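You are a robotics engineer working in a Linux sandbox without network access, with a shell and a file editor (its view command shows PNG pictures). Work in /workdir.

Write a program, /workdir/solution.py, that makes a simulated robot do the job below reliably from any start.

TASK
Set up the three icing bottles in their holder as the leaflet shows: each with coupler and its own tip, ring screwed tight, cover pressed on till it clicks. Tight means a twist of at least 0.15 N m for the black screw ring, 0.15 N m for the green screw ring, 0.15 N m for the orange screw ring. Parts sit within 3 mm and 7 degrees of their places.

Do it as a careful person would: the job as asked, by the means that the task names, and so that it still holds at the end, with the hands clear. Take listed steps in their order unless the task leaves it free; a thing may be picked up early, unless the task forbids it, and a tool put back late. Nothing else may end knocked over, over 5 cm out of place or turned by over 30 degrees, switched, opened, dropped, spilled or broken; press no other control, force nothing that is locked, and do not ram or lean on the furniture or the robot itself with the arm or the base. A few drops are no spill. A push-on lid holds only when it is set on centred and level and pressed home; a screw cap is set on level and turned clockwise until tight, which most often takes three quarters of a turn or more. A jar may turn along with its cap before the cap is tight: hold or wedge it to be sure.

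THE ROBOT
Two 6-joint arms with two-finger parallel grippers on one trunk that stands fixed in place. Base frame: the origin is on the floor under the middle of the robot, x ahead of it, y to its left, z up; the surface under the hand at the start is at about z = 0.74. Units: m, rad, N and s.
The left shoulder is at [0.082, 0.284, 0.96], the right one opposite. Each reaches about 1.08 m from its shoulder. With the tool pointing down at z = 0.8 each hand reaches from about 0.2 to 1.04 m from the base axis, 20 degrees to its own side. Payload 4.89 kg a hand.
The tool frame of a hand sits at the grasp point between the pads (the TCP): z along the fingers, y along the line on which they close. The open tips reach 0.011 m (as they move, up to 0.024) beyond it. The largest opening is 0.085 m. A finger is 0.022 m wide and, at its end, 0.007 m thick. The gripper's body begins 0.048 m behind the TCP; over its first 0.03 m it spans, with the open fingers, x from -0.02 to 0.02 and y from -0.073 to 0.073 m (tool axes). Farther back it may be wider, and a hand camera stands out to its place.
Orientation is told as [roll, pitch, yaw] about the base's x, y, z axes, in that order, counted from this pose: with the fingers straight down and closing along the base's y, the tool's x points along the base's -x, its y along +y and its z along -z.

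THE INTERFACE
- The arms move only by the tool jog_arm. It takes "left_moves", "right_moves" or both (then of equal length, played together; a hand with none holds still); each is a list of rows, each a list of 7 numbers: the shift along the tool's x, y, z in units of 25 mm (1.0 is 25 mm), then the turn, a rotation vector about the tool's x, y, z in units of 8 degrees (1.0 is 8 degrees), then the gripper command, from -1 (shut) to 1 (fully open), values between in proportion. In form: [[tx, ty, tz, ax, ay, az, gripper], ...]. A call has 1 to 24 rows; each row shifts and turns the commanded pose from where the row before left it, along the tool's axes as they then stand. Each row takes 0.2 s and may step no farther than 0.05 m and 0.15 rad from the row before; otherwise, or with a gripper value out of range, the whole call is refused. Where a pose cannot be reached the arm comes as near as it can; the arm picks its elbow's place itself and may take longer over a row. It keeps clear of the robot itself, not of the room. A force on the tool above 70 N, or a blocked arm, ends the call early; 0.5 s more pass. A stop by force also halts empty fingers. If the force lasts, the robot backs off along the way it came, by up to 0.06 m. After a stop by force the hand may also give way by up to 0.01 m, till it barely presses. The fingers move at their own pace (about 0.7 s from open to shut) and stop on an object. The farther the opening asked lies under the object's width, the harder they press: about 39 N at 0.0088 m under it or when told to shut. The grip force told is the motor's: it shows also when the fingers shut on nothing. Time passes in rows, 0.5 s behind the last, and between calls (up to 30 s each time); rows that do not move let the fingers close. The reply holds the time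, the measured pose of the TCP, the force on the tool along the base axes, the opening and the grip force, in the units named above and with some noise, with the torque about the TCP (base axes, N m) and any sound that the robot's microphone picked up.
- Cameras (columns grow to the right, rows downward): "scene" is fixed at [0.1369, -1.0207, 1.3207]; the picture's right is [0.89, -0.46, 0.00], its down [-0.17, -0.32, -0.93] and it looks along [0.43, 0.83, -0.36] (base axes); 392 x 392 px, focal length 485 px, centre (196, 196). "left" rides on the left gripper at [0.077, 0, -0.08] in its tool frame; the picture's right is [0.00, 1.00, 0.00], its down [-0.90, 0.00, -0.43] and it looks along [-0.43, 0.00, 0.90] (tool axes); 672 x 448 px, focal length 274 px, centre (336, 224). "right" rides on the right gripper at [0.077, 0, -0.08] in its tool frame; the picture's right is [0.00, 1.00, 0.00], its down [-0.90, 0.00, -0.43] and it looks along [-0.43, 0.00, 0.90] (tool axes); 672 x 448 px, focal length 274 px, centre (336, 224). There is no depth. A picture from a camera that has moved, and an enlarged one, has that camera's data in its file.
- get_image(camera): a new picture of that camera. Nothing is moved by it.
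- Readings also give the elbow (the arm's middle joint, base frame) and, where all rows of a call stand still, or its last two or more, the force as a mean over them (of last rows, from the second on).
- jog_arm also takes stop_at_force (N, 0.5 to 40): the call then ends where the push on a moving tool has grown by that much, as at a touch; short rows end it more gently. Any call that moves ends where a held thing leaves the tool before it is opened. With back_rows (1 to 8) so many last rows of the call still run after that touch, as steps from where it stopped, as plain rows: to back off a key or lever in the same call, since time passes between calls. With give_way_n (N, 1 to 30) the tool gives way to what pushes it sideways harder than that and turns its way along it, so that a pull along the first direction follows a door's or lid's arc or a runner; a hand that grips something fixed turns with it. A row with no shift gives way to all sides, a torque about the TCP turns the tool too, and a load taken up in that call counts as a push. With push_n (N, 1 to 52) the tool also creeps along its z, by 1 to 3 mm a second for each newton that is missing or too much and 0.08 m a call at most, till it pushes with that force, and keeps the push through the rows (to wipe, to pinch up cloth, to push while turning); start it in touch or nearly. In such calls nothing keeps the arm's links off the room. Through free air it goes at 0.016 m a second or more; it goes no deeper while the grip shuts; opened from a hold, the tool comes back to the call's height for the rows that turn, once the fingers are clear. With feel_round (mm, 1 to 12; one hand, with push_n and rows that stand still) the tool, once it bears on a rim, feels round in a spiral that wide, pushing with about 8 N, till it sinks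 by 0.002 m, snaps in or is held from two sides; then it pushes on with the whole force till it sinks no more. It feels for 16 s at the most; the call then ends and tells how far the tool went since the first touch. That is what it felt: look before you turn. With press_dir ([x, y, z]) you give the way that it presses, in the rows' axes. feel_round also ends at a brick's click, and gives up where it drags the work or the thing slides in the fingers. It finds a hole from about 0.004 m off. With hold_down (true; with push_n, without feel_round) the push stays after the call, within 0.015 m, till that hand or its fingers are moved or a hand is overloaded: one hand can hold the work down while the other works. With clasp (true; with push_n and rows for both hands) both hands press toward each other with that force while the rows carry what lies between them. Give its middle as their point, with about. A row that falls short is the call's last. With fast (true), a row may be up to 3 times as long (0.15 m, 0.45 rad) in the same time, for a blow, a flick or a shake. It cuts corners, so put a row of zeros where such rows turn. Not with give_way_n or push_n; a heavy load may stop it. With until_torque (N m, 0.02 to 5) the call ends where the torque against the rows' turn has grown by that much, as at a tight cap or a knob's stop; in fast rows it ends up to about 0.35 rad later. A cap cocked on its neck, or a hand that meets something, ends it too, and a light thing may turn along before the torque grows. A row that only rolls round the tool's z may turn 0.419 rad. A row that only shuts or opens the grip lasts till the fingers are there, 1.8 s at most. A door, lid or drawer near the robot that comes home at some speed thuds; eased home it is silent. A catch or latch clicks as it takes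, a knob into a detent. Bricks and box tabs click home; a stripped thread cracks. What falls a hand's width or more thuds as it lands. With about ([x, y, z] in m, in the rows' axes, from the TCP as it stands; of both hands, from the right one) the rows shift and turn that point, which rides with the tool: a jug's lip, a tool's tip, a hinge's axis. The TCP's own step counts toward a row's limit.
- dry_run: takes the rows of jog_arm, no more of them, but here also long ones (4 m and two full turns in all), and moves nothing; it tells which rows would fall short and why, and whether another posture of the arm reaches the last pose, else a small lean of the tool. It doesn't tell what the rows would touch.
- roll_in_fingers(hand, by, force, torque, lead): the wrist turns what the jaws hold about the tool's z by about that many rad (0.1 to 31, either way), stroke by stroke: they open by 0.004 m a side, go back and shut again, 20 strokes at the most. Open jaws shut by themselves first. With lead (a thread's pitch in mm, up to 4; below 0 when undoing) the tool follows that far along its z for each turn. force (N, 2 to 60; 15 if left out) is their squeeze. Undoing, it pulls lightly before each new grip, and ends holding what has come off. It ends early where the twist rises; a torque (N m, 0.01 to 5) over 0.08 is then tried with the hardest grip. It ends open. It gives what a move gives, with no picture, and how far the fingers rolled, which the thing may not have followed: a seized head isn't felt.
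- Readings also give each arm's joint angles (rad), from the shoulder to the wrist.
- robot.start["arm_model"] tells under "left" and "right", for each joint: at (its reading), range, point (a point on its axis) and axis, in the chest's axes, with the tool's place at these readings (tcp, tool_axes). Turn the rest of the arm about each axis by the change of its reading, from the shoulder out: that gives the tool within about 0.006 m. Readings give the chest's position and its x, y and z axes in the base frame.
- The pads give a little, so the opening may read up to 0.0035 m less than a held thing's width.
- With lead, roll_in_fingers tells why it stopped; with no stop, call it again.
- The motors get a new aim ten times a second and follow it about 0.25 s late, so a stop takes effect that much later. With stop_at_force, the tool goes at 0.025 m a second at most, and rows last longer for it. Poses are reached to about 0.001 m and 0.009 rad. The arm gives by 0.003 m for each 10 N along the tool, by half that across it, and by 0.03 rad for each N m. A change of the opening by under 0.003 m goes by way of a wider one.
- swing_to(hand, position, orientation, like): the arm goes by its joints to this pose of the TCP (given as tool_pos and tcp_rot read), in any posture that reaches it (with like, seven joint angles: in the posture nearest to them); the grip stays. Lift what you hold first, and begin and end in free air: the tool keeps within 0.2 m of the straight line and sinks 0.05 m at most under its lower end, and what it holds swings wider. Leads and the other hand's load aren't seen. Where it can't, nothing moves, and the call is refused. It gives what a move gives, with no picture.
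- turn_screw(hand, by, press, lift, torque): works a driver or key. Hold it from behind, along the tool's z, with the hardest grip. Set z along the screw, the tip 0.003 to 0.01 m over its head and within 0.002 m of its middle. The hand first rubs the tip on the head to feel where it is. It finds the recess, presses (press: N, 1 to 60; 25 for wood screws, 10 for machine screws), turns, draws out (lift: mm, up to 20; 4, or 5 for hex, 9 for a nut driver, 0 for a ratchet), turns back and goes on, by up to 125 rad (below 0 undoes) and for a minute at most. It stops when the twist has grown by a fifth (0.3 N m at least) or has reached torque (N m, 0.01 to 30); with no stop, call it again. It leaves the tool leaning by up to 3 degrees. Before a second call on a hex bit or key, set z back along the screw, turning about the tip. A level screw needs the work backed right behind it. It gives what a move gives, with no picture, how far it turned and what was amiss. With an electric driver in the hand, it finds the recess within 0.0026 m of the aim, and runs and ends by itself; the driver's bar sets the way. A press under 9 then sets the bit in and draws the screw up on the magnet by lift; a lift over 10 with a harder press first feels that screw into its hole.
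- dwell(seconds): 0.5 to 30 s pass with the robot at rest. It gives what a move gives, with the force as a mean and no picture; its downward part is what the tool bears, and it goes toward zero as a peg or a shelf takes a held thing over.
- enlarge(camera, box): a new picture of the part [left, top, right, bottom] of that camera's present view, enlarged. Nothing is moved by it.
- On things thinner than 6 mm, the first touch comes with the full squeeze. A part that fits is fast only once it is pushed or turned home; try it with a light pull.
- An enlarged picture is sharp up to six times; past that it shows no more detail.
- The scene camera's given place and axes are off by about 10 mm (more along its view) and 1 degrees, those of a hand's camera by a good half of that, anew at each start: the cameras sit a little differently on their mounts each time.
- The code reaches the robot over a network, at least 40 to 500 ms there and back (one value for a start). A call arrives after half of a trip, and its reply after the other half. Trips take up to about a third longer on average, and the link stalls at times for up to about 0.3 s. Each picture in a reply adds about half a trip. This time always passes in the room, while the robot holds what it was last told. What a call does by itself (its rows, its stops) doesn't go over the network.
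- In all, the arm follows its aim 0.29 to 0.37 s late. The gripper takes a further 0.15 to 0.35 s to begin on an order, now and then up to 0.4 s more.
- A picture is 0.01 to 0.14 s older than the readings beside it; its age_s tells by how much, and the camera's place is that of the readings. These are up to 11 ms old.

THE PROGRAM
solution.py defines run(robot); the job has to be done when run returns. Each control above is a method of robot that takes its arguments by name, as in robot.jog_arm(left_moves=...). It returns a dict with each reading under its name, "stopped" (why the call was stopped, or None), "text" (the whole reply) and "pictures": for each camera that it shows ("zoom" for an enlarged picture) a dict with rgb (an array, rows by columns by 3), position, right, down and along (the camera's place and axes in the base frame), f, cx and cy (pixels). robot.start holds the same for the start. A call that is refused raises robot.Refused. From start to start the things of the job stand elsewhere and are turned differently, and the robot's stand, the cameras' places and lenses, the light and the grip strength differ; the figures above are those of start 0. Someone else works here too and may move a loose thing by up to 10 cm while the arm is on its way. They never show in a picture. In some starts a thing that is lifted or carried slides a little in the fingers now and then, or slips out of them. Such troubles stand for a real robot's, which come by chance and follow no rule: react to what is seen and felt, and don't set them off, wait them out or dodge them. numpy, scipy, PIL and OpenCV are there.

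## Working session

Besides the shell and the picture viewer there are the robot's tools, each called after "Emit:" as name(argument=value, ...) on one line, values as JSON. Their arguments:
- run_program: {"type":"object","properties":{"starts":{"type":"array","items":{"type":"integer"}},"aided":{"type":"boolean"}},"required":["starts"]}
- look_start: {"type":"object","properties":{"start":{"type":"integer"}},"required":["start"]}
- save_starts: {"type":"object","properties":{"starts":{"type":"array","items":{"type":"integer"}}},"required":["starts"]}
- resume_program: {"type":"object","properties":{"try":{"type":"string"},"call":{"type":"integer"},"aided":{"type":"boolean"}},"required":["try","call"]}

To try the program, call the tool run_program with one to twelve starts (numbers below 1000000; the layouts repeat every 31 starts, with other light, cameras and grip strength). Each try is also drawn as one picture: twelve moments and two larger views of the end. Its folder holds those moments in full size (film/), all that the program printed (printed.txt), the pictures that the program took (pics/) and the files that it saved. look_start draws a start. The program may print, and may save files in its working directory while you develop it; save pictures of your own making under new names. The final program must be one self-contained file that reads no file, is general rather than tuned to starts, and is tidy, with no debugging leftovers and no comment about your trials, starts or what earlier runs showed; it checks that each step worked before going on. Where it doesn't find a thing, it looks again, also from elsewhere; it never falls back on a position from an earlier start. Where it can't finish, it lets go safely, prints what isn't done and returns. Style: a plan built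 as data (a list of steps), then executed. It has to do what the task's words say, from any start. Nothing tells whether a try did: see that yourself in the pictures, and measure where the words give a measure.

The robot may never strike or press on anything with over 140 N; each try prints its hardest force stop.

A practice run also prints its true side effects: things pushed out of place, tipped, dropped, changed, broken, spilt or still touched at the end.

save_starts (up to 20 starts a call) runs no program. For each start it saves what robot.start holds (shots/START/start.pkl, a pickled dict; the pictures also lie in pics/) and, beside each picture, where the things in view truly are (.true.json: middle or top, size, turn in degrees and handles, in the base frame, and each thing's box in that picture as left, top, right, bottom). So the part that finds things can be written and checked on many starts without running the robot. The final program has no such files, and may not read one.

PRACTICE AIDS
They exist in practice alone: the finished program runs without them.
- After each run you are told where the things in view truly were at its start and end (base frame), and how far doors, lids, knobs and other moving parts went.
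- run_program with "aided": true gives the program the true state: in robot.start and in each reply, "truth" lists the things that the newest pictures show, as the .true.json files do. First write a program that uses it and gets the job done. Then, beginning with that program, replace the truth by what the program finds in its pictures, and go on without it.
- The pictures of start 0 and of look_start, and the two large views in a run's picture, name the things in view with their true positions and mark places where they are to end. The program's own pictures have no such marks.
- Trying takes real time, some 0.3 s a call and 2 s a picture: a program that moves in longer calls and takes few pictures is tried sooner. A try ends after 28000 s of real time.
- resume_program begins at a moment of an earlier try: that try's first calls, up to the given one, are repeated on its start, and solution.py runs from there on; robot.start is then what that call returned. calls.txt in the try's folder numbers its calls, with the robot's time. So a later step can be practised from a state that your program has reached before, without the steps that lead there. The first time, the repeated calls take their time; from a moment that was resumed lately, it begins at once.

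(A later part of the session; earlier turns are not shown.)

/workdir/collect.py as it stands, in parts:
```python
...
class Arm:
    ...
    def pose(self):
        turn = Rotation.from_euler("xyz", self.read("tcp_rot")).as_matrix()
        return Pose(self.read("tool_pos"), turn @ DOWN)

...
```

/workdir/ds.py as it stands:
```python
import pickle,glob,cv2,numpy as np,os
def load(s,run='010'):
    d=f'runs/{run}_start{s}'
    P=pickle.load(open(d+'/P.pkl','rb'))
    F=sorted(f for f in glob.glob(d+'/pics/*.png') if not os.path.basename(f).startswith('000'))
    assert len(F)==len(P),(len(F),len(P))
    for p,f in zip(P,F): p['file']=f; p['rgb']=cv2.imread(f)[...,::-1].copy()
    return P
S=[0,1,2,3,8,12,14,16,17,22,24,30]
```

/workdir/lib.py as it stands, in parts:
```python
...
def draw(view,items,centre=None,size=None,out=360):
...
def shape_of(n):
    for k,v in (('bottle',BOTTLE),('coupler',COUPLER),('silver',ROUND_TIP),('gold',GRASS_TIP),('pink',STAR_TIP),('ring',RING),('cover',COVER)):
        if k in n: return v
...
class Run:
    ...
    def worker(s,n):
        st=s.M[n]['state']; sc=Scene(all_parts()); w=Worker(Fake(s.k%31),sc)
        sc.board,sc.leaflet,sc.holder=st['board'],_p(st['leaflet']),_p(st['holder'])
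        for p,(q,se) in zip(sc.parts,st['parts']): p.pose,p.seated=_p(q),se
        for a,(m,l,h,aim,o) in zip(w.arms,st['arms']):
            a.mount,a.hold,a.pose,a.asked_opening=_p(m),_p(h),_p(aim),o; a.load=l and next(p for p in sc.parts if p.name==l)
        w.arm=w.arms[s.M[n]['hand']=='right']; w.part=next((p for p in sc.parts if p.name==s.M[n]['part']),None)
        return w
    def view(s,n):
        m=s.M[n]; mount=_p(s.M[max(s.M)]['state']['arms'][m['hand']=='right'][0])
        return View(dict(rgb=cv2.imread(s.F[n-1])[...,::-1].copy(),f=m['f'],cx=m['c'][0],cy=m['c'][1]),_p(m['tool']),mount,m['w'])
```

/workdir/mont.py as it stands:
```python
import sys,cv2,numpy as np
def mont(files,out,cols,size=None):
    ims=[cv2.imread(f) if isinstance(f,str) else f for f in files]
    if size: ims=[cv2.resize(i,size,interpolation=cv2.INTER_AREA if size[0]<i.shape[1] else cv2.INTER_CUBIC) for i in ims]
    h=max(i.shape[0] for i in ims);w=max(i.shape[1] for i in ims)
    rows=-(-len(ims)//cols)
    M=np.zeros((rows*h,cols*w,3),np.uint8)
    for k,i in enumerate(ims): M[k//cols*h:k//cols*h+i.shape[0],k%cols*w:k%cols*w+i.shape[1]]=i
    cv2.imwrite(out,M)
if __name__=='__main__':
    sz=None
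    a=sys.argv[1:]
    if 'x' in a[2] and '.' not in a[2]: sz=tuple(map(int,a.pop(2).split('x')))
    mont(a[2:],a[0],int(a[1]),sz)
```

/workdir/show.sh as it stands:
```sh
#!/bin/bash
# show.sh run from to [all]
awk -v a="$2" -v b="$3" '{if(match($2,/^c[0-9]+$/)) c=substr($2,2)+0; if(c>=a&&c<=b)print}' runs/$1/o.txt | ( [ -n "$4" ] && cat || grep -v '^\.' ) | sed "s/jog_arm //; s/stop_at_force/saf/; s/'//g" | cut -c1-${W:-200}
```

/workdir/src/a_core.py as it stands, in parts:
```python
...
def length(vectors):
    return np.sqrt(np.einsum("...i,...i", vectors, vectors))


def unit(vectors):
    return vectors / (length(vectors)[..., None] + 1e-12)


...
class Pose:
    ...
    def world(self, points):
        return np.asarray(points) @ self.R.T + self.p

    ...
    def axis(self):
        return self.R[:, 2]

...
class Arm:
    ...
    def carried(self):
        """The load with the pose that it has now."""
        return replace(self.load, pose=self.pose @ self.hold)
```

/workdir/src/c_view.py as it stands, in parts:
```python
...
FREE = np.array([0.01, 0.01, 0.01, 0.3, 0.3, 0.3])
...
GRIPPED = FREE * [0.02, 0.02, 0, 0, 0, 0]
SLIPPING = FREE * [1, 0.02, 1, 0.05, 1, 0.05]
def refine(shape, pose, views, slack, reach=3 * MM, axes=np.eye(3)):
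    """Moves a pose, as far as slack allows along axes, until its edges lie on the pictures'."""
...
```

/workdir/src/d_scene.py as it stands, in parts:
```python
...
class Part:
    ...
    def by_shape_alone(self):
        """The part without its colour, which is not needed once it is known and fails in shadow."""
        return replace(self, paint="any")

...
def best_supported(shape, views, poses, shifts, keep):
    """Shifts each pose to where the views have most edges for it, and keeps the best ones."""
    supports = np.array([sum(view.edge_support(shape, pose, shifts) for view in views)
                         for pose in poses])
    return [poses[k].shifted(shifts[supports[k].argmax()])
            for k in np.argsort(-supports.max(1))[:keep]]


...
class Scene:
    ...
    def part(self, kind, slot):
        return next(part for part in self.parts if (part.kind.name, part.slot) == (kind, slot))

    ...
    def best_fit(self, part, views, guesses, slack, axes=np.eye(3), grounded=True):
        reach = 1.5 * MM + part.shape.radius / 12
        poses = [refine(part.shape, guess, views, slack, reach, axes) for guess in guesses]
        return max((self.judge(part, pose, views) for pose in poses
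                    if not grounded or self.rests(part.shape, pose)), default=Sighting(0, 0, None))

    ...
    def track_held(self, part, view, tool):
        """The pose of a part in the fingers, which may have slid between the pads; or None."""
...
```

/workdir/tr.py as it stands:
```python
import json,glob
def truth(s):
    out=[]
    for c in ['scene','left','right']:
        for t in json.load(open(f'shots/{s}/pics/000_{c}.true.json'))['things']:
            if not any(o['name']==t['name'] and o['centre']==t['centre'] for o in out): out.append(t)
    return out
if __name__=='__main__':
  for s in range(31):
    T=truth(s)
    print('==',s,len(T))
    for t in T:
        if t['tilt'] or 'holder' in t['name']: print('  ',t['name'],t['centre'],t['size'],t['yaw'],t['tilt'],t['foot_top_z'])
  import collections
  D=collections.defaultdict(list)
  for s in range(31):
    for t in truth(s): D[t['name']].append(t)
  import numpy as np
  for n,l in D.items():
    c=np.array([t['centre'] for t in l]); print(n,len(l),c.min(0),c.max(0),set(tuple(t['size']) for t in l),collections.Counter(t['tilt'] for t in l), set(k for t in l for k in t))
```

```bash
cd /workdir && W=190 ./show.sh 015_start43 660 745; echo; W=150 ./show.sh 015_start43 700 735 a | grep '^[.!-]'
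```

```text
t c663 p206 1448s track green cover True 2 0.85 0.85 [661.0 -433.1 758.6] t107.0 d[-0.0 0.0 0.0]   TRUE green tip co [-0.6 -0.6 0.6] t108
t c667 p208 1453s track green cover True 2 0.87 0.88 [660.9 -433.1 758.6] t107.0 d[-0.1 0.0 -0.0]   TRUE green tip co [-0.6 -0.6 0.6] t108
g c667 p208 1453s grasp green cover right direct=False lean57 hold-50 open46 [680.0 -412.3 765.0]
t c669 p209 1459s still True 0.88  TRUE green tip co [-0.6 -0.6 0.6] t108
t c681 p211 1487s track green cover True 2 0.79 0.85 [670.0 -186.5 753.2] t0.2 d[-0.2 0.6 -0.0]   TRUE green tip co [0.0 -0.5 -2.2] t0
t c685 p213 1492s track green cover True 2 0.85 0.88 [670.0 -186.5 753.2] t0.2 d[-0.0 -0.0 -0.0]   TRUE green tip co [0.1 -0.5 -2.2] t0
g c685 p213 1492s grasp green cover right direct=True lean0 hold-0 open46 [669.9 -186.5 779.9]
t c687 p214 1497s still True 0.84  TRUE green tip co [0.1 -0.5 -2.2] t0
t c693 p215 1508s holder True [0.98 0.22] [0.2 0.16 -0.0] 0.05
t c694 p216 1508s track green ring True 1 0.84 [650.5 -35.8 842.0] t0.0 d[0.1 -0.1 0.0] seat[-0.4 0.2 -7.5]  TRUE green screw  [0.5 -0.2 -0.0] t0
t c695 p217 1508s held green cover 0.78 0.81 max0.89 d[2.58 -0.15 -1.93] ax[6.0 -0.2 -57.0]  TRUE green tip co [2.4 -0.5 -3.9] t1
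- c704 p217 1522s r {push_n: 4} [654.0 -35.6 886.8] F[-0.5 0.4 4.1] M[0.02 -0.02 -0.03] w30.2   
t c706 p218 1524s holder True [0.98 0.24] [-0.15 -0.39 -0.0] -0.00
t c707 p219 1524s track green ring True 1 0.83 [650.4 -36.1 842.0] t0.0 d[-0.0 0.0 0.0] seat[-0.4 0.2 -7.5]  TRUE green screw  [0.6 0.1 -0.0] t0
t c708 p220 1524s held green cover 0.82 0.80 max0.86 d[-0.04 0.01 -0.0] ax[6.0 -0.2 -57.0]  TRUE green tip co [2.2 0.5 -3.7] t5
- c711 p220 1532s r {push_n: 4} [653.8 -35.7 886.5] F[-0.7 -0.1 3.8] M[-0.01 -0.02 -0.01] w30.2   
t c713 p221 1535s holder True [0.98 0.24] [0.11 0.43 -0.0] -0.01
t c714 p222 1535s track green ring True 1 0.83 [650.6 -35.8 842.0] t0.0 d[0.1 -0.1 0.0] seat[-0.3 0.2 -7.5]  TRUE green screw  [0.4 -0.2 -0.0] t0
t c715 p223 1535s held green cover 0.82 0.88 max0.86 d[-0.01 0.01 0.0] ax[6.0 -0.2 -57.0]  TRUE green tip co [1.8 -0.5 -3.4] t5
! c718 p223 1543s r {push_n: 4} [653.7 -35.5 885.8] F[-0.7 -0.8 3.4] M[0.0 -0.01 0.03] w30.2  snap 
t c724 p225 1551s track green cover True 2 0.56 0.90 [650.9 -35.7 858.0] t0.3 d[0.0 -0.3 -3.0]   TRUE green tip co [0.0 -0.3 -1.0] t0
reseat green cover
t c726 p226 1556s holder True [0.98 0.16] [-0.21 -0.21 -0.0] 0.00
- c730 p226 1566s r {push_n: 4} [650.6 -36.1 887.8] F[1.1 -1.5 3.7] M[-0.05 -0.01 0.0] w30.8   
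- c731 p226 1569s r {push_n: 12} [651.0 -35.9 887.4] F[-0.8 -2.6 11.4] M[-0.04 0.05 -0.02] w30.8   
- c732 p226 1572s r {push_n: 20} [651.1 -35.5 881.2] F[-3.4 -0.4 20.4] M[-0.06 0.18 0.01] w30.8   
- c733 p226 1575s r {push_n: 30} [651.2 -35.3 881.1] F[-1.5 -1.6 29.5] M[-0.1 0.29 -0.02] w30.8   
! c734 p226 1577s r {} [651.9 -35.4 880.3] F[0.2 -0.2 0.3] M[0.03 -0.03 0.02] w46.9  pop 
t c739 p228 1586s track green cover True 2 0.90 0.91 [652.2 -35.4 858.0] t0.0 d[1.8 0.6 0.0]   TRUE green tip co [-0.2 0.4 -1.0] t0
# c739 p228 1586s fit the orange cover real 1430 cpu 115
t c743 p230 1592s track orange cover True 2 0.84 0.87 [526.1 -184.2 752.0] t0.0 d[0.1 -0.3 0.0]   TRUE orange tip c [-0.1 0.2 -1.0] t0

. c700 p217 1516s swing_to r {} [653.6 -35.5 895.9] F[-0.6 0.0 -0.4] M[0.03 -0.01 0.02] w30.2    err[0.0 -0.0 0.2]
. c701 p217 1517s swing_to r {} [653.7 -35.7 892.8] F[-0.7 1.1 0.5] M[0.0 0.02 0.02] w30.2    err[0.1 -0.2 0.1]
. c702 p217 1518s swing_to r {} [653.6 -35.8 896.0] F[0.4 0.2 0.1] M[0.01 -0.02 0.02] w30.2    err[0.3 -0.2 0.3]
. c703 p217 1519s swing_to r {} [653.5 -35.9 892.8] F[0.0 0.2 0.4] M[0.02 -0.01 -0.01] w30.2    err[0.2 -0.3 0.1]
- c704 p217 1522s r {push_n: 4} [654.0 -35.6 886.8] F[-0.5 0.4 4.1] M[0.02 -0.02 -0.03] w30.2   
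. c705 p217 1524s r {} [652.6 -35.5 938.4] F[-0.2 0.5 -0.5] M[-0.04 0.0 0.0] w30.2   
. c709 p220 1528s r {saf: 8} [653.5 -35.9 892.2] F[0.1 0.3 0.3] M[-0.03 0.01 0.03] w30.2   
. c710 p220 1529s swing_to r {} [653.2 -35.9 892.3] F[0.8 0.3 0.1] M[0.04 0.01 -0.01] w30.2    err[0.0 0.3 -0.4]
- c711 p220 1532s r {push_n: 4} [653.8 -35.7 886.5] F[-0.7 -0.1 3.8] M[-0.01 -0.02 -0.01] w30.2   
. c712 p220 1535s r {} [653.0 -36.5 938.1] F[-0.6 0.4 0.3] M[0.01 0.0 0.01] w30.2   
. c716 p223 1539s r {saf: 8} [653.8 -36.8 893.2] F[-0.9 -1.3 0.1] M[0.01 0.03 0.02] w30.2   
. c717 p223 1540s swing_to r {} [653.1 -35.8 892.4] F[0.3 0.2 -0.3] M[0.0 0.02 0.0] w30.2    err[-0.2 0.0 -0.3]
! c718 p223 1543s r {push_n: 4} [653.7 -35.5 885.8] F[-0.7 -0.8 3.4] M[0.0 -0.01 0.03] w30.2  snap 
. c719 p223 1544s r {} [653.7 -35.8 884.3] F[-0.3 0.0 -0.4] M[-0.01 0.02 -0.01] w46.5   
. c720 p223 1546s r {} [652.7 -35.7 934.9] F[0.2 -0.9 0.4] M[0.0 0.03 0.0] w46.5   
. c721 p223 1548s r {} [647.0 -89.8 979.8] F[-0.2 -0.2 1.1] M[-0.02 -0.01 0.01] w85.1   
. c723 p224 1551s r {} [646.9 18.6 980.3] F[-0.3 0.3 0.4] M[-0.03 0.0 0.03] w85.1   
. c725 p225 1556s r {} [649.8 -35.0 940.8] F[0.2 -0.2 -0.3] M[0.0 0.01 0.0] w46.6   
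. c727 p226 1559s r {saf: 8} [651.0 -35.4 888.8] F[-0.4 0.2 0.2] M[-0.08 -0.02 -0.01] w46.6   
. c728 p226 1560s swing_to r {} [651.1 -35.5 887.7] F[-0.5 -0.1 -0.2] M[0.01 0.0 0.02] w46.6    err[0.5 0.3 -0.0]
. c729 p226 1562s r {} [650.9 -36.3 887.8] F[0.6 0.8 0.7] M[-0.03 0.0 0.01] w30.8   
- c730 p226 1566s r {push_n: 4} [650.6 -36.1 887.8] F[1.1 -1.5 3.7] M[-0.05 -0.01 0.0] w30.8   
- c731 p226 1569s r {push_n: 12} [651.0 -35.9 887.4] F[-0.8 -2.6 11.4] M[-0.04 0.05 -0.02] w30.8   
- c732 p226 1572s r {push_n: 20} [651.1 -35.5 881.2] F[-3.4 -0.4 20.4] M[-0.06 0.18 0.01] w30.8   
- c733 p226 1575s r {push_n: 30} [651.2 -35.3 881.1] F[-1.5 -1.6 29.5] M[-0.1 0.29 -0.02] w30.8   
! c734 p226 1577s r {} [651.9 -35.4 880.3] F[0.2 -0.2 0.3] M[0.03 -0.03 0.02] w46.9  pop 
. c735 p226 1579s r {} [649.9 -35.6 915.9] F[0.3 -0.2 0.3] M[0.01 0.0 0.01] w46.9   
```

```bash
cd /workdir && grep -n "^#" runs/015_start4/o.txt | grep ring; a=$(grep "fit the orange ring real" runs/015_start4/o.txt | sed 's/# c\([0-9]*\).*/\1/'); W=190 ./show.sh 015_start4 $a $((a+130))
```

```text
346:# c387 p128 672s fit the black ring real 670 cpu 75
372:# c414 p138 716s screw the black ring tight real 701 cpu 77
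391:# c433 p141 835s fit the green ring real 831 cpu 78
429:# c472 p151 890s screw the green ring tight real 885 cpu 80
448:# c491 p154 1009s fit the orange ring real 1012 cpu 80
573:# c616 p185 1206s screw the orange ring tight real 1168 cpu 85
t c491 p154 1009s track green ring True 2 0.77 0.78 [729.8 7.8 842.0] t0.0 d[-0.4 0.2 -0.0] seat[-0.4 0.2 -7.5]  TRUE green screw  [0.2 0.2 0.0] t0
# c491 p154 1009s fit the orange ring real 1012 cpu 80
t c495 p156 1016s track orange ring True 2 0.80 0.81 [603.1 -388.8 748.4] t27.8 d[-0.1 0.6 -0.0]   TRUE orange screw [-0.0 -0.1 -0.2] t27
t c499 p158 1022s track orange ring True 2 0.80 0.82 [603.2 -388.9 748.4] t27.8 d[0.1 -0.1 0.0]   TRUE orange screw [-0.2 0.0 -0.2] t27
g c499 p158 1022s grasp orange ring right direct=True lean28 hold-0 open53 [603.1 -401.1 771.6]
t c501 p159 1027s still True 0.78  TRUE orange screw [-0.2 0.0 -0.2] t27
t c507 p160 1040s holder True [0.83 0.32] [0.11 0.11 -0.0] -0.05
t c508 p161 1040s track orange bottle True 1 0.83 [730.5 -75.5 760.0] t0.0 d[-0.1 0.6 -0.0] seat[0.8 0.2 -0.0]  TRUE orange icing [0.5 -0.5 0.0] t0
t c509 p162 1040s held orange ring 0.77 0.81 max0.81 d[-0.41 0.14 -0.0] ax[-0.1 0.0 -57.3]  TRUE orange screw [0.1 -0.6 0.8] t1
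- c524 p162 1059s r {push_n: 4} [730.1 -76.1 880.2] F[0.8 -0.6 3.3] M[0.01 0.03 0.01] w37.2   
t c526 p163 1061s holder True [0.84 0.32] [0.04 -0.09 -0.0] 0.10
t c527 p164 1061s track orange bottle True 1 0.79 [730.9 -75.8 760.0] t0.0 d[0.2 -0.2 -0.0] seat[1.0 0.0 -0.0]  TRUE orange icing [0.1 -0.2 0.0] t0
t c528 p165 1061s held orange ring 0.78 0.81 max0.81 d[-0.15 0.06 -0.0] ax[-0.1 0.0 -57.3]  TRUE orange screw [-0.7 -0.5 1.2] t1
- c531 p165 1069s r {push_n: 4} [730.2 -75.7 879.8] F[0.1 0.6 4.2] M[0.04 0.01 -0.02] w37.2   
t c533 p166 1071s holder True [0.84 0.32] [-0.1 -0.13 0.0] -0.02
t c534 p167 1071s track orange bottle True 1 0.82 [730.9 -75.8 760.0] t0.0 d[0.1 0.1 -0.0] seat[1.2 0.1 -0.0]  TRUE orange icing [0.1 -0.2 0.0] t0
t c535 p168 1071s held orange ring 0.80 0.82 max0.82 d[-0.04 0.04 -0.0] ax[-0.1 0.0 -57.3]  TRUE orange screw [-0.7 0.1 0.6] t1
- c550 p168 1090s r {push_n: 4} [730.3 -75.5 879.8] F[-0.5 -0.3 3.3] M[0.04 -0.01 0.02] w37.2   
t c556 p170 1098s track orange ring True 2 0.60 0.81 [730.7 -74.3 853.8] t7.3 d[-0.5 1.0 0.3]   TRUE orange screw [-0.2 -0.4 -0.7] t7
reseat orange ring
t c558 p171 1102s holder True [0.92 0.28] [0.33 0.01 0.0] -0.16
- c562 p171 1112s r {push_n: 4} [731.0 -76.2 879.3] F[-1.5 -1.4 3.6] M[0.01 0.07 -0.02] w37.2   
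t c568 p173 1121s track orange ring True 2 0.77 0.82 [730.8 -75.0 853.8] t7.3 d[0.0 -0.7 -0.0]   TRUE orange screw [0.6 0.3 -0.7] t9
reseat orange ring
t c570 p174 1125s holder True [0.88 0.28] [-0.08 0.15 0.0] 0.03
- c574 p174 1135s r {push_n: 4} [730.9 -75.6 879.9] F[-0.6 -0.4 3.8] M[0.02 0.02 -0.02] w37.2   
t c580 p176 1144s track orange ring True 2 0.66 0.77 [730.8 -74.7 853.0] t10.7 d[0.0 0.3 -0.8]   TRUE orange screw [0.4 -0.3 0.2] t11
reseat orange ring
t c582 p177 1147s holder True [0.85 0.34] [-0.26 -0.31 -0.0] 0.10
- c586 p177 1157s r {push_n: 4} [731.0 -75.7 878.8] F[-0.3 -1.1 4.1] M[0.01 0.03 0.03] w38.8   
t c592 p179 1165s track orange ring True 2 0.78 0.79 [731.0 -74.8 853.0] t10.7 d[0.2 -0.1 -0.0]   TRUE orange screw [0.1 -0.2 -0.8] t12
reseat orange ring
t c594 p180 1168s holder True [0.83 0.32] [-0.04 -0.06 -0.0] 0.02
- c598 p180 1178s r {push_n: 4} [731.5 -76.0 878.7] F[-0.7 -0.7 4.8] M[-0.09 0.02 0.01] w39.1   
t c604 p182 1185s track orange ring True 2 0.49 0.82 [730.9 -75.4 849.3] t0.3 d[-0.2 -0.6 -3.7]   TRUE orange screw [0.2 0.4 -0.3] t0
reseat orange ring
t c606 p183 1188s holder True [0.85 0.32] [0.11 0.33 0.0] 0.02
- c610 p183 1198s r {push_n: 4} [730.6 -75.5 878.3] F[-1.1 -0.3 4.0] M[-0.07 0.02 -0.02] w37.1   
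fit the orange ring: the orange ring is not in its place yet
t c616 p185 1206s track orange ring True 2 0.80 0.79 [730.5 -75.4 849.5] t0.0 d[-0.5 0.3 -0.0]   TRUE orange screw [0.5 -0.6 -0.5] t0
# c616 p185 1206s screw the orange ring tight real 1168 cpu 85
t c618 p186 1209s holder True [0.84 0.32] [0.04 -0.26 -0.0] -0.05
```

```bash
cd /workdir && cat lib.py; grep -h "^t.* held" runs/01[345]*/o.txt | awk '{print}' | python -c "
import sys,re
for l in sys.stdin:
    m=re.search(r'd\[([^]]*)\] ax\[([^]]*)\].*\[([^]]*)\] t(\d+)',l)
    if not m: continue
    d,ax,t=[list(map(float,m[i].split())) for i in (1,2,3)]
    if abs(d[2])>0 or int(m[4])>2 or max(abs(t[0]),abs(t[1]))>1.1: print(l.strip()[:150])
"; grep -n "orange\|coupler\|pink" runs/015_start4/o.txt | grep track | cut -c1-170 | tail -42 | head -30
```

```text
import os,glob,time,pickle,sys
os.environ['OMP_NUM_THREADS']='1';os.environ['OPENBLAS_NUM_THREADS']='1'
for _f in sorted(glob.glob('/workdir/src/*.py')): exec(compile(open(_f).read(),_f,'exec'))
cv2.setNumThreads(1)
from ds import load,S
from tr import truth
from mont import mont
np.set_printoptions(precision=2,suppress=True,linewidth=200)
def mk(p,mount=None): return View(p,Pose(*p['tool']),mount or CAMERA_MOUNT,p['w'])
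def mounts(s): return {h:Pose(*v) for h,v in pickle.load(open('mounts.pkl','rb'))[s].items()}
def draw(view,items,centre=None,size=None,out=360):
    im=view.rgb[...,::-1].copy(); im[view.explained]=im[view.explained]//2+np.uint8([60,0,60])
    if centre is None: k=1;o=np.zeros(2)
    else:
        h=size*view.scale(centre); k=out/(2*h); o=view.project(centre)-h
        im=cv2.warpAffine(im,np.array([[k,0,-k*o[0]],[0,k,-k*o[1]]]),(out,out),flags=cv2.INTER_CUBIC)
    for sh,pose in items:
        for u in (view.edges_of(sh,pose)[1]-o)*k:
            x,y=int(round(u[0])),int(round(u[1]))
            if 0<=x<im.shape[1] and 0<=y<im.shape[0]: im[y,x]=(255,255,0) ; 
            if centre is not None and out>=300: cv2.circle(im,(x,y),1,(255,255,0),-1)
    return im
def shape_of(n):
    for k,v in (('bottle',BOTTLE),('coupler',COUPLER),('silver',ROUND_TIP),('gold',GRASS_TIP),('pink',STAR_TIP),('ring',RING),('cover',COVER)):
        if k in n: return v
def closeups(s):
    P=load(s); M=mounts(s); G={}
    for p in P:
        if p['kind']=='close': G.setdefault(tuple(p['t']['centre']),[p['t']]).append(mk(p,M[p['hand']]))
    return [(g[0],g[1:]) for g in G.values()]
def true_pose(t):
    sh=shape_of(t['name']); return Pose(np.array(t['centre'])-sh.middle,rot_z(np.radians(t['yaw'])))
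BO={0:(.725,.065),1:(.63,-.095),2:(.78,.065),3:(.58,.005),8:(.68,.11),12:(.645,.06),14:(.73,-.035),16:(.635,.11),17:(.72,.07),22:(.635,.11),24:(.78,.06),30:(.785,0)}
def wide(s,kinds=('first','cal','survey')):
    M=mounts(s); return [mk(p,M[p['hand']]) for p in load(s) if p['kind'] in kinds]
def log(*a):
    if os.environ.get('V'): print('     ',*a)
def paint_of(n): return 'plain' if 'coupler' in n or 'silver' in n else n.split()[0]
def scene_of(s,V=None):
    sc=Scene(all_parts()); f=f'/tmp/scene{s}.pkl'; sc.holder=mounts(s)['holder']
    if not os.path.exists(f):
        V=V or wide(s); b=spot_board(V); l=spot_leaflet(V,b); pickle.dump((b,l.p,l.R),open(f,'wb')); print(s,'board',b*1e3,'leaflet',(l.p-b)*1e3,np.degrees(np.arctan2(l.R[1,0],l.R[0,0])))
    b,p,R=pickle.load(open(f,'rb')); sc.board=b; sc.leaflet=Pose(p,R); return sc
class Fake:
    def __init__(s,k): s.start=pickle.load(open(f'shots/{k}/start.pkl','rb'))
def true_scene(s):
    sc=scene_of(s); F=pickle.load(open('odd.pkl','rb')); T=truth(s)[1:]
    for p in sc.parts:
        t=next(t for t in T if shape_of(t['name']) is p.shape and paint_of(t['name'])==p.paint); T.remove(t)
        if t['tilt']: p.pose=Pose(*F[s,tuple(t['centre'])])
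        else: q=true_pose(t); p.pose=Pose(np.r_[q.p[:2],.752 if q.p[2]>.746 else .74],q.R)
    return sc
def unpickle(f):
    out=[]
    with open(f,'rb') as h:
        while True:
            try: out.append(pickle.load(h))
            except EOFError: return out
_p=lambda t:t and Pose(*t)
class Run:
    def __init__(s,name):
        s.d='runs/'+name; s.k=int(name.split('start')[1]); s.M={m['pic']:m for m in unpickle(s.d+'/meta.pkl')}
        s.F=sorted(f for f in glob.glob(s.d+'/pics/*.png') if not os.path.basename(f).startswith('000'))
    def worker(s,n):
        st=s.M[n]['state']; sc=Scene(all_parts()); w=Worker(Fake(s.k%31),sc)
        sc.board,sc.leaflet,sc.holder=st['board'],_p(st['leaflet']),_p(st['holder'])
        for p,(q,se) in zip(sc.parts,st['parts']): p.pose,p.seated=_p(q),se
        for a,(m,l,h,aim,o) in zip(w.arms,st['arms']):
            a.mount,a.hold,a.pose,a.asked_opening=_p(m),_p(h),_p(aim),o; a.load=l and next(p for p in sc.parts if p.name==l)
        w.arm=w.arms[s.M[n]['hand']=='right']; w.part=next((p for p in sc.parts if p.name==s.M[n]['part']),None)
        return w
    def view(s,n):
        m=s.M[n]; mount=_p(s.M[max(s.M)]['state']['arms'][m['hand']=='right'][0])
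        return View(dict(rgb=cv2.imread(s.F[n-1])[...,::-1].copy(),f=m['f'],cx=m['c'][0],cy=m['c'][1]),_p(m['tool']),mount,m['w'])
t c395 p138 883s held pink star tip 0.58 0.76 max0.63 d[1.74 -0.04 -1.47] ax[1.0 -0.2 -57.3]  TRUE pink star ti [0.9 0.5 -1.0] t0
t c113 p48 378s held black bottle 0.70 0.83 max0.83 d[-0.5 0.08 0.97] ax[-0.0 0.2 -57.3]  TRUE black icing  [-0.3 0.3 0.7] t0
t c367 p128 892s held silver round  0.43 0.48 max0.59 d[-1.09 0.16 1.29] ax[-1.3 0.3 -57.3]  TRUE silver round [-1.2 -0.0 2.2] t0
t c666 p217 1735s held orange cover 0.64 0.85 max0.87 d[-1.04 -0.01 -0.05] ax[-0.3 0.2 -57.3]  TRUE orange tip c [0.2 0.4 -0.6] t1
t c178 p66 555s held orange bottle 0.66 0.90 max0.90 d[-1.49 0.11 0.37] ax[-0.4 -0.1 -57.3]  TRUE orange icing [-0.7 -0.3 -0.5] t1
t c218 p76 634s held coupler for t 0.45 0.49 max0.49 d[-0.26 0.05 0.14] ax[-0.2 -0.4 -57.3]  TRUE tip coupler [-0.5 0.2 -0.1] t1
t c323 p111 870s held silver round  0.64 0.75 max0.77 d[-2.42 0.04 2.16] ax[-2.5 -0.2 -57.2]  TRUE silver round [-2.0 0.1 1.8] t0
t c318 p111 805s held silver round  0.58 0.80 max0.83 d[-1.26 -0.16 2.63] ax[-2.5 -0.4 -57.2]  TRUE silver round [-2.2 -0.5 2.0] t1
t c310 p118 595s held silver round  0.80 0.92 max0.93 d[-1.82 0.15 1.67] ax[-4.9 0.3 -57.1]  TRUE silver round [-2.3 0.3 2.3] t2
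t c96 p43 227s held black bottle 0.36 0.82 max0.82 d[-0.5 -0.03 5.61] ax[-0.7 -0.1 -57.3]  TRUE black icing  [0.1 -0.0 1.0] t0
t c159 p63 357s held orange bottle 0.38 0.85 max0.85 d[-0.35 -0.03 5.83] ax[-1.1 -0.1 -57.3]  TRUE orange icing [-0.7 0.2 0.5] t1
t c199 p73 426s held coupler for t 0.54 0.60 max0.59 d[0.12 -0.09 0.66] ax[-0.1 -0.1 -57.3]  TRUE tip coupler [-0.3 0.0 0.8] t0
t c649 p204 1553s held green cover 0.73 0.81 max0.86 d[-0.75 -0.22 1.31] ax[-1.2 -0.2 -57.3]  TRUE green tip co [0.3 0.2 -0.7] t1
t c154 p57 330s held green bottle 0.42 0.86 max0.86 d[-0.02 -0.05 5.62] ax[-0.4 -0.2 -57.3]  TRUE green icing  [-0.0 -0.3 0.4] t0
t c339 p112 717s held coupler for t 0.46 0.53 max0.53 d[-0.09 0.06 -0.35] ax[-0.3 0.3 -57.3]  TRUE tip coupler [0.5 -0.2 0.5] t1
t c142 p55 300s held green bottle 0.65 0.75 max0.75 d[-0.13 0.03 0.74] ax[-0.6 0.0 -57.3]  TRUE green icing  [-0.2 0.0 0.1] t0
t c437 p143 811s held gold grass ti 0.43 0.98 max0.98 d[1.03 -0.04 0.18] ax[-0.4 0.3 -57.3]  TRUE gold grass t [-0.2 -0.3 0.2] t1
t c354 p121 699s held silver round  0.58 0.67 max0.64 d[-0.16 -0.15 -0.31] ax[-0.2 -0.6 -57.3]  TRUE silver round [-0.1 0.3 -0.2] t2
t c632 p190 1436s held black cover 0.38 0.84 max0.88 d[0.54 0.14 -1.85] ax[1.6 0.1 -57.3]  TRUE black tip co [0.2 0.1 -1.3] t0
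t c665 p200 1495s held green cover 0.74 0.86 max0.88 d[1.29 0.18 -2.06] ax[3.4 0.3 -57.2]  TRUE green tip co [1.3 -0.2 -2.2] t0
t c492 p154 963s held green ring 0.74 0.84 max0.84 d[-0.21 0.17 -0.77] ax[-0.3 0.8 -57.3]  TRUE green screw  [0.2 0.0 -0.4] t1
t c497 p156 1004s held black ring 0.64 0.80 max0.80 d[0.23 -0.13 1.04] ax[-0.1 -0.4 -57.3]  TRUE black screw  [-0.4 -0.0 0.7] t0
t c607 p182 1314s held green ring 0.28 0.84 max0.84 d[-0.41 0.15 -2.68] ax[0.5 0.3 -57.3]  TRUE green screw  [0.3 -0.1 -0.2] t0
t c666 p195 1509s held orange ring 0.55 0.84 max0.84 d[1.33 -0.1 -0.14] ax[-0.3 -0.2 -57.3]  TRUE orange screw [0.4 0.2 0.3] t0
t c655 p200 1473s held green cover 0.73 0.85 max0.85 d[-0.49 0.07 -0.06] ax[-1.3 -0.2 -57.3]  TRUE green tip co [-0.8 0.2 -0.1] t0
t c227 p81 427s held coupler for t 0.82 0.94 max0.94 d[0.67 -0.06 0.0] ax[-0.2 -0.0 -57.3]  TRUE tip coupler [1.3 -0.2 -1.3] t0
t c383 p131 669s held pink star tip 0.64 0.74 max0.70 d[1.03 0.05 -0.51] ax[0.1 0.1 -57.3]  TRUE pink star ti [0.3 0.3 -0.9] t1
t c417 p144 720s held black ring 0.56 0.78 max0.78 d[0.01 0.06 0.08] ax[4.0 0.4 -57.2]  TRUE black screw  [-0.7 -0.7 -0.1] t4
t c475 p157 897s held green ring 0.62 0.83 max0.83 d[2.15 -0.0 -4.02] ax[1.5 -0.0 -57.3]  TRUE green screw  [0.1 -0.3 0.7] t1
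t c150 p57 295s held green bottle 0.45 0.85 max0.85 d[-0.1 0.0 4.97] ax[-0.1 0.1 -57.3]  TRUE green icing  [-0.1 -0.0 0.5] t0
t c695 p217 1508s held green cover 0.78 0.81 max0.89 d[2.58 -0.15 -1.93] ax[6.0 -0.2 -57.0]  TRUE green tip co [2.4 -0.5 -3.9] t1
t c708 p220 1524s held green cover 0.82 0.80 max0.86 d[-0.04 0.01 -0.0] ax[6.0 -0.2 -57.0]  TRUE green tip co [2.2 0.5 -3.7] t5
t c715 p223 1535s held green cover 0.82 0.88 max0.86 d[-0.01 0.01 0.0] ax[6.0 -0.2 -57.0]  TRUE green tip co [1.8 -0.5 -3.4] t5
t c383 p133 682s held pink star tip 0.63 0.73 max0.54 d[2.11 -0.04 -3.46] ax[2.9 -0.1 -57.2]  TRUE pink star ti [2.3 -0.1 -3.7] t1
t c369 p126 628s held pink star tip 0.20 0.76 max0.63 d[2.6 -0.04 -5.16] ax[3.2 0.1 -57.2]  TRUE pink star ti [2.7 -0.1 -3.7] t0
t c378 p129 640s held pink star tip 0.78 0.79 max0.65 d[-0.1 -0.03 -0.0] ax[3.2 0.1 -57.2]  TRUE pink star ti [2.7 -0.1 -4.2] t4
t c393 p132 657s held pink star tip 0.82 0.80 max0.80 d[-0.04 0.0 -0.0] ax[3.2 0.1 -57.2]  TRUE pink star ti [3.0 0.1 -3.7] t4
134:t c169 p61 328s track orange bottle True 2 0.81 0.82 [857.7 182.9 752.0] t0.0 d[-0.2 0.1 -0.0]   TRUE orange icing [0.3 0.1 0.0] t0
137:t c173 p63 333s track orange bottle True 2 0.84 0.84 [857.8 182.8 752.0] t0.0 d[0.2 -0.2 -0.0]   TRUE orange icing [0.2 0.2 0.0] t0
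158:t c194 p68 370s track orange bottle True 2 0.80 0.80 [730.4 -76.4 760.0] t0.0 d[-0.0 -0.3 -0.0]   TRUE orange icing [0.6 0.4 0.0] t0
162:t c198 p70 375s track coupler for t True 2 0.94 0.95 [654.8 -17.1 752.0] t0.0 d[-0.1 -0.3 -0.0]   TRUE tip coupler [0.2 0.1 -0.5] t0
165:t c202 p72 380s track coupler for t True 2 0.95 0.95 [654.9 -16.9 752.0] t0.0 d[0.1 0.2 0.0]   TRUE tip coupler [0.1 -0.1 -0.5] t0
189:t c226 p78 423s track coupler for t True 2 0.73 0.82 [730.4 91.9 844.0] t0.0 d[0.2 0.4 0.0]   TRUE tip coupler [0.6 0.1 -0.5] t0
193:t c230 p80 428s track coupler for t True 2 0.87 0.87 [628.8 131.0 752.0] t0.0 d[-0.1 -0.2 0.0]   TRUE tip coupler [0.2 0.0 -0.5] t0
196:t c234 p82 433s track coupler for t True 2 0.91 0.91 [628.7 131.0 752.0] t0.0 d[-0.1 0.0 -0.0]   TRUE tip coupler [0.3 0.0 -0.5] t0
229:t c267 p88 485s track coupler for t True 2 0.86 0.87 [730.0 7.0 844.0] t0.0 d[-0.1 -0.3 -0.0]   TRUE tip coupler [0.0 0.0 -0.5] t0
233:t c271 p90 491s track coupler for t True 2 0.87 0.87 [538.9 -7.2 740.0] t0.0 d[-0.1 -0.3 0.0]   TRUE tip coupler [0.1 0.2 -0.5] t0
236:t c275 p92 496s track coupler for t True 2 0.90 0.90 [539.0 -7.0 740.0] t0.0 d[0.1 0.2 -0.0]   TRUE tip coupler [-0.0 -0.0 -0.5] t0
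248:t c286 p95 521s track orange bottle True 1 0.80 [730.3 -76.4 760.0] t0.0 d[0.9 -0.1 -0.0] seat[0.9 -0.3 -0.0]  TRUE orange icing [0.7 0.4 0.0] t0
263:t c302 p98 542s track coupler for t True 2 0.85 0.86 [730.3 -75.3 844.0] t0.0 d[0.0 1.1 0.0]   TRUE tip coupler [-0.3 0.3 -0.5] t0
280:t c319 p105 567s track coupler for t True 1 0.86 [730.6 92.0 844.0] t0.0 d[0.1 -0.1 0.0] seat[0.4 0.3 0.0]  TRUE tip coupler [0.4 -0.0 -0.5] t0
308:t c348 p115 612s track coupler for t True 1 0.84 [729.9 7.3 844.0] t0.0 d[0.3 -0.1 -0.0] seat[0.2 -0.4 -0.0]  TRUE tip coupler [0.1 -0.3 -0.5] t0
321:t c362 p120 635s track pink star tip True 2 0.74 0.75 [653.9 -194.0 752.0] t0.0 d[-0.1 -0.3 -0.0]   TRUE pink star ti [0.1 -0.0 0.0] t0
324:t c366 p122 640s track pink star tip True 2 0.78 0.79 [653.7 -193.9 752.0] t0.0 d[-0.2 0.1 0.0]   TRUE pink star ti [0.3 -0.1 0.0] t0
334:t c375 p125 655s track coupler for t True 1 0.86 [730.3 -75.0 844.0] t0.0 d[-0.3 -0.1 0.0] seat[-0.3 1.0 0.0]  TRUE tip coupler [-0.3 -0.0 -0.5] t0
345:t c387 p128 672s track pink star tip True 2 0.77 0.79 [730.6 -74.4 854.6] t0.0 d[0.3 0.5 0.0]   TRUE pink star ti [0.4 -0.6 -0.6] t0
451:t c495 p156 1016s track orange ring True 2 0.80 0.81 [603.1 -388.8 748.4] t27.8 d[-0.1 0.6 -0.0]   TRUE orange screw [-0.0 -0.1 -0.2] t27
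454:t c499 p158 1022s track orange ring True 2 0.80 0.82 [603.2 -388.9 748.4] t27.8 d[0.1 -0.1 0.0]   TRUE orange screw [-0.2 0.0 -0.2] t27
464:t c508 p161 1040s track orange bottle True 1 0.83 [730.5 -75.5 760.0] t0.0 d[-0.1 0.6 -0.0] seat[0.8 0.2 -0.0]  TRUE orange icing [0.5 -0.5 0.0] t0
483:t c527 p164 1061s track orange bottle True 1 0.79 [730.9 -75.8 760.0] t0.0 d[0.2 -0.2 -0.0] seat[1.0 0.0 -0.0]  TRUE orange icing [0.1 -0.2 0.0] t0
490:t c534 p167 1071s track orange bottle True 1 0.82 [730.9 -75.8 760.0] t0.0 d[0.1 0.1 -0.0] seat[1.2 0.1 -0.0]  TRUE orange icing [0.1 -0.2 0.0] t0
511:t c556 p170 1098s track orange ring True 2 0.60 0.81 [730.7 -74.3 853.8] t7.3 d[-0.5 1.0 0.3]   TRUE orange screw [-0.2 -0.4 -0.7] t7
523:t c568 p173 1121s track orange ring True 2 0.77 0.82 [730.8 -75.0 853.8] t7.3 d[0.0 -0.7 -0.0]   TRUE orange screw [0.6 0.3 -0.7] t9
535:t c580 p176 1144s track orange ring True 2 0.66 0.77 [730.8 -74.7 853.0] t10.7 d[0.0 0.3 -0.8]   TRUE orange screw [0.4 -0.3 0.2] t11
547:t c592 p179 1165s track orange ring True 2 0.78 0.79 [731.0 -74.8 853.0] t10.7 d[0.2 -0.1 -0.0]   TRUE orange screw [0.1 -0.2 -0.8] t12
559:t c604 p182 1185s track orange ring True 2 0.49 0.82 [730.9 -75.4 849.3] t0.3 d[-0.2 -0.6 -3.7]   TRUE orange screw [0.2 0.4 -0.3] t0
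572:t c616 p185 1206s track orange ring True 2 0.80 0.79 [730.5 -75.4 849.5] t0.0 d[-0.5 0.3 -0.0]   TRUE orange screw [0.5 -0.6 -0.5] t0
```

```bash
cd /workdir && ls shots | tr '\n' ' '; cat > t_held2.py <<'EOF'
from lib import *
import sys
SL=dict(G=GRIPPED,X=FREE*[1,.02,0,0,0,0],Z=FREE*[0,.02,1,0,0,0],XT=FREE*[1,.02,0,.05,1,.05],ZT=FREE*[0,.02,1,.05,1,.05],A=SLIPPING)
out=[]
for d in sorted(glob.glob('runs/01[345]_*'))[int(sys.argv[1])::2]:
    try: R=Run(d[5:])
    except Exception as e: continue
    R.k=0; last=None
    for n,m in R.M.items():
        a=m['state']['arms'][m['hand']=='right']
        if not a[1]: last=None
        if not(m['part'] and a[1]==m['part']) or last==m['part'] or n>len(R.F): continue
        last=m['part']
        w=R.worker(n); v=R.view(n); part=w.arm.carried(); tool=w.arm.pose; sc=w.scene
        if not m['truth']: continue
        t=min(m['truth'],key=lambda t:length(t['centre']-part.centre))
        if shape_of(t['name']) is not part.shape: continue
        g=sc.track_held(part,v,tool)
        r=dict(run=d[5:],pic=n,name=part.name,true=(t['centre']-part.centre)@tool.R*1e3,tilt=t['tilt'],ray=unit(part.centre-v.camera.p)@tool.R)
        for k,s in SL.items():
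            ax=tool.R[:,0 if k[0]=='X' else 2]
            gs=[part.pose]+([] if k=='G' else [g] if k=='A' and g else best_supported(part.shape,[v],[part.pose],np.outer(np.linspace(-.01,.01,21),ax),1))
            b=sc.best_fit(part.by_shape_alone(),[v],gs,s,tool.R,False)
            r[k]=(b.quality,b.evidence,(b.pose.world(part.shape.middle)-part.centre)@tool.R*1e3,np.degrees(b.pose.axis@tool.R[:,0]))
        out.append(r)
pickle.dump(out,open(f'/tmp/held{sys.argv[1]}.pkl','wb'))
EOF
(python t_held2.py 0 & python t_held2.py 1; wait) 2>&1 | tail; cat > t_held3.py <<'EOF'
import pickle,numpy as np
np.set_printoptions(precision=1,suppress=True,linewidth=200)
D=sum((pickle.load(open(f'/tmp/held{i}.pkl','rb')) for i in (0,1)),[])
key=lambda n:'coupler' if 'coupler' in n else n
for k in sorted({key(r['name']) for r in D}):
    S=[r for r in D if key(r['name'])==k]
    e=np.array([(r['A'][2]-r['true'])@r['ray'] for r in S]); T=np.array([r['true'] for r in S])
    print(f'{k:18s}',len(S),'ray err',np.percentile(e,[0,15,50,85,100]),'true med',np.median(T,0),'Gx err',np.percentile([r['G'][2][0]-r['true'][0] for r in S],[0,15,50,85,100]),'tilt',np.percentile([r['XT'][3] for r in S],[15,50,85]))
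for r in D:
    if r['A'][1]>1.2*r['G'][1]: print(r['run'][2:].replace('_start','/'),r['pic'],r['name'][:12],r['true'][[0,2]],r['tilt'],' '.join(f"{k}{r[k][0]*100:.0f}"+('' if k=='G' else f"({r[k][2][0]:.1f})" if k[0]=='X' else f"({r[k][2][2]:.1f})" if k[0]=='Z' else f"{r[k][2][[0,2]]}") for k in ('G','X','Z','XT','ZT','A')))
EOF
python t_held3.py
```

```text
0 1 10 11 12 13 14 15 16 17 18 19 2 20 21 22 23 24 25 26 27 28 29 3 30 4 5 6 7 8 9 black bottle       22 ray err [-0.3  0.4  0.6  1.1  1.3] true med [-0.1  0.1 -0. ] Gx err [-0.3 -0.2  0.1  0.4  0.8] tilt [-0.2 -0.   0.3]
black cover        21 ray err [-2.8 -2.8 -1.8 -0.8 -0.1] true med [-0.   0.2  0.5] Gx err [-0.9 -0.6 -0.3  0.4  0.7] tilt [-1.1 -0.7 -0.1]
black ring         22 ray err [-0.7 -0.   0.2  0.6  0.7] true med [-0.  -0.  -0.1] Gx err [-0.9 -0.4  0.   0.4  0.9] tilt [-0.3  0.2  0.6]
coupler            71 ray err [-0.6 -0.1  0.2  0.5  0.9] true med [-0.1 -0.   0.1] Gx err [-0.6 -0.3  0.   0.5  1.3] tilt [-0.4 -0.2 -0. ]
gold grass tip     21 ray err [-0.3  0.1  0.2  0.5  0.8] true med [-0.2 -0.  -0.1] Gx err [-1.2 -0.4  0.2  0.5  0.8] tilt [-0.2 -0.   0.1]
green bottle       22 ray err [-0.2  0.   0.5  0.9  1.2] true med [ 0. -0. -0.] Gx err [-0.7 -0.3 -0.   0.6  0.9] tilt [-0.3  0.   0.4]
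green cover        21 ray err [-3.4 -2.7 -2.1 -1.6 -0.5] true med [ 0.2 -0.1  0.3] Gx err [-0.7 -0.5 -0.3  0.   1.2] tilt [-1.4 -0.5 -0.1]
green ring         21 ray err [-0.4 -0.3  0.1  0.8  1. ] true med [ 0.2 -0.  -0.1] Gx err [-2.1 -0.3  0.   0.4  0.7] tilt [-0.   0.2  0.7]
orange bottle      22 ray err [-0.3  0.1  0.5  0.9  1.1] true med [-0.3  0.1  0. ] Gx err [-0.6 -0.3  0.3  0.6  0.8] tilt [-0.2 -0.   0.1]
orange cover       21 ray err [-3.3 -2.7 -1.9 -1.4 -1. ] true med [-0.  -0.   0.5] Gx err [-1.1 -0.6 -0.2  0.3  0.6] tilt [-1.2 -0.7 -0.5]
orange ring        21 ray err [-0.4 -0.2  0.3  0.6  1.1] true med [-0.2  0.2 -0.3] Gx err [-0.8 -0.3  0.1  0.6  0.8] tilt [-0.3  0.1  0.4]
pink star tip      21 ray err [-5.3 -3.9 -3.  -0.5  0.5] true med [ 0.2  0.  -0. ] Gx err [-0.6 -0.3 -0.1  0.1  0.5] tilt [-0.7 -0.4 -0. ]
silver round tip   27 ray err [-0.9 -0.1  0.6  1.5  2.2] true med [ 0.   0.  -0.1] Gx err [-0.8 -0.4 -0.1  0.4  0.7] tilt [-0.6 -0.1  0.2]
3/24 66 orange bottl [-0.8  0.9] 1 G66 X87(-1.3) Z65(-1.1) XT88(-1.3) ZT69(-1.3) A90[-1.5  0.4]
4/31 118 silver round [ 0.5 -0.6] 2 G80 X80(0.1) Z79(0.1) XT93(-0.4) ZT94(-0.4) A92[-1.2  0.9]
4/39 43 black bottle [-0.6  4.6] 0 G36 X34(1.3) Z76(5.0) XT38(2.9) ZT76(5.1) A82[-0.5  5.6]
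4/39 204 green cover [-1.  2.] 1 G73 X75(0.3) Z81(0.5) XT83(0.5) ZT84(0.5) A84[ 0.5 -0. ]
4/43 139 silver round [-0.1  0.3] 1 G74 X86(0.6) Z87(0.9) XT89(0.6) ZT90(0.8) A89[-1.1  2. ]
4/43 155 silver round [0.4 1.2] 0 G61 X84(0.8) Z82(1.2) XT81(0.9) ZT85(1.2) A84[0.1 1.1]
4/43 163 silver round [-0.9 -0.2] 1 G51 X81(-0.9) Z81(-1.4) XT83(-1.1) ZT87(-1.3) A89[-1.5  0.5]
4/48 143 gold grass t [ 1.3 -0. ] 1 G43 X97(1.2) Z77(1.8) XT98(1.2) ZT92(1.6) A98[1.  0.2]
5/11 154 green ring [-0.4 -0.4] 1 G74 X77(-0.9) Z79(-1.1) XT83(-0.9) ZT83(-1.0) A84[-0.2 -0.8]
5/15 200 green cover [ 0.3 -0. ] 0 G73 X77(-0.4) Z83(-0.6) XT84(-0.5) ZT84(-0.6) A86[ 0.9 -1.6]
5/6 133 pink star ti [-0.2  0.2] 1 G63 X71(-0.6) Z72(-0.8) XT72(-0.6) ZT73(-0.7) A79[ 2.5 -4. ]
3/1 138 pink star ti [ 0.9 -0.5] 0 G58 X73(0.7) Z72(1.3) XT78(0.7) ZT78(0.9) A77[ 2.9 -3.1]
3/14 48 black bottle [-0.2  0.3] 0 G70 X73(0.4) Z79(0.5) XT74(0.3) ZT79(0.5) A83[-0.5  1. ]
3/14 217 orange cover [-1.2  0.5] 1 G64 X83(-1.0) Z71(-1.1) XT85(-1.1) ZT85(-1.2) A85[-0.7 -0.4]
3/3 111 silver round [1.  0.6] 1 G58 X79(0.8) Z76(1.2) XT80(0.8) ZT81(0.9) A81[-0.8  2. ]
4/40 57 green bottle [0.  5.2] 0 G42 X46(2.2) Z82(5.4) XT48(3.4) ZT86(5.6) A86[-0.   5.6]
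4/53 121 silver round [-0.  -0.1] 2 G66 X70(-0.4) Z73(-0.6) XT81(-0.5) ZT77(-0.5) A85[-0.7  0.4]
4/53 190 black cover [ 0.3 -0.5] 0 G38 X70(-0.9) Z93(-1.4) XT88(-1.3) ZT90(-1.3) A88[ 1.3 -2.6]
4/53 200 green cover [-0.   0.1] 0 G74 X80(-0.6) Z90(-0.9) XT88(-0.8) ZT89(-0.8) A86[ 1.4 -2.2]
5/13 156 black ring [0.6 0.3] 0 G64 X79(1.0) Z80(1.3) XT82(1.2) ZT80(1.3) A82[0.3 0.9]
5/13 182 green ring [-0.7 -2.5] 0 G28 X59(-3.2) Z82(-3.1) XT72(-2.9) ZT82(-3.1) A84[-0.4 -2.7]
5/13 195 orange ring [ 0.9 -0.4] 0 G55 X84(1.2) Z74(1.3) XT84(1.2) ZT80(1.3) A84[ 1.3 -0.1]
5/18 131 pink star ti [0.7 0.4] 1 G64 X72(0.6) Z69(1.0) XT74(0.6) ZT75(0.8) A75[ 0.9 -0.3]
5/18 157 green ring [ 2.  -4.7] 1 G62 X62(-0.2) Z54(-2.0) XT65(-1.5) ZT74(-1.7) A83[ 2.1 -4. ]
5/4 57 green bottle [0.  4.5] 0 G45 X48(1.4) Z85(4.7) XT47(3.1) ZT85(4.9) A85[-0.1  5. ]
5/7 126 pink star ti [-0.1 -1.5] 0 G20 X68(-1.4) Z76(-2.1) XT72(-1.7) ZT74(-2.1) A78[ 2.4 -4.9]
```

```bash
cd /workdir && cat > /tmp/v.py <<'EOF'
from lib import *
ims=[]
for r,n in (('015_start43',217),('014_start53',200),('013_start14',217),('015_start6',133),('013_start1',138),('013_start3',111)):
    R=Run(r); R.k=0; w=R.worker(n); v=R.view(n); p=w.arm.carried()
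    q=refine(p.shape,p.pose,[v],FREE*[1,.02,0,0,0,0],axes=w.arm.pose.R)
    v.explained[:]=False
    ims.append(draw(v,[(p.shape,q)],p.centre,0.024,480))
cv2.imwrite('v/a.png',np.vstack([np.hstack(ims[:3]),np.hstack(ims[3:])]))
print([(t['name'],t.get('size')) for t in R.M[3]['truth']])
EOF
PYTHONPATH=. python /tmp/v.py
```

```text
Traceback (most recent call last):
  File "/tmp/v.py", line 1, in <module>
    from lib import *
  File "/workdir/lib.py", line 3, in <module>
    for _f in sorted(glob.glob('/workdir/src/*.py')): exec(compile(open(_f).read(),_f,'exec'))
                                                      ~~~~^^^^^^^^^^^^^^^^^^^^^^^^^^^^^^^^^^^^
  File "/workdir/src/a_core.py", line 6, in <module>
    import cv2
ModuleNotFoundError: No module named 'cv2'
```

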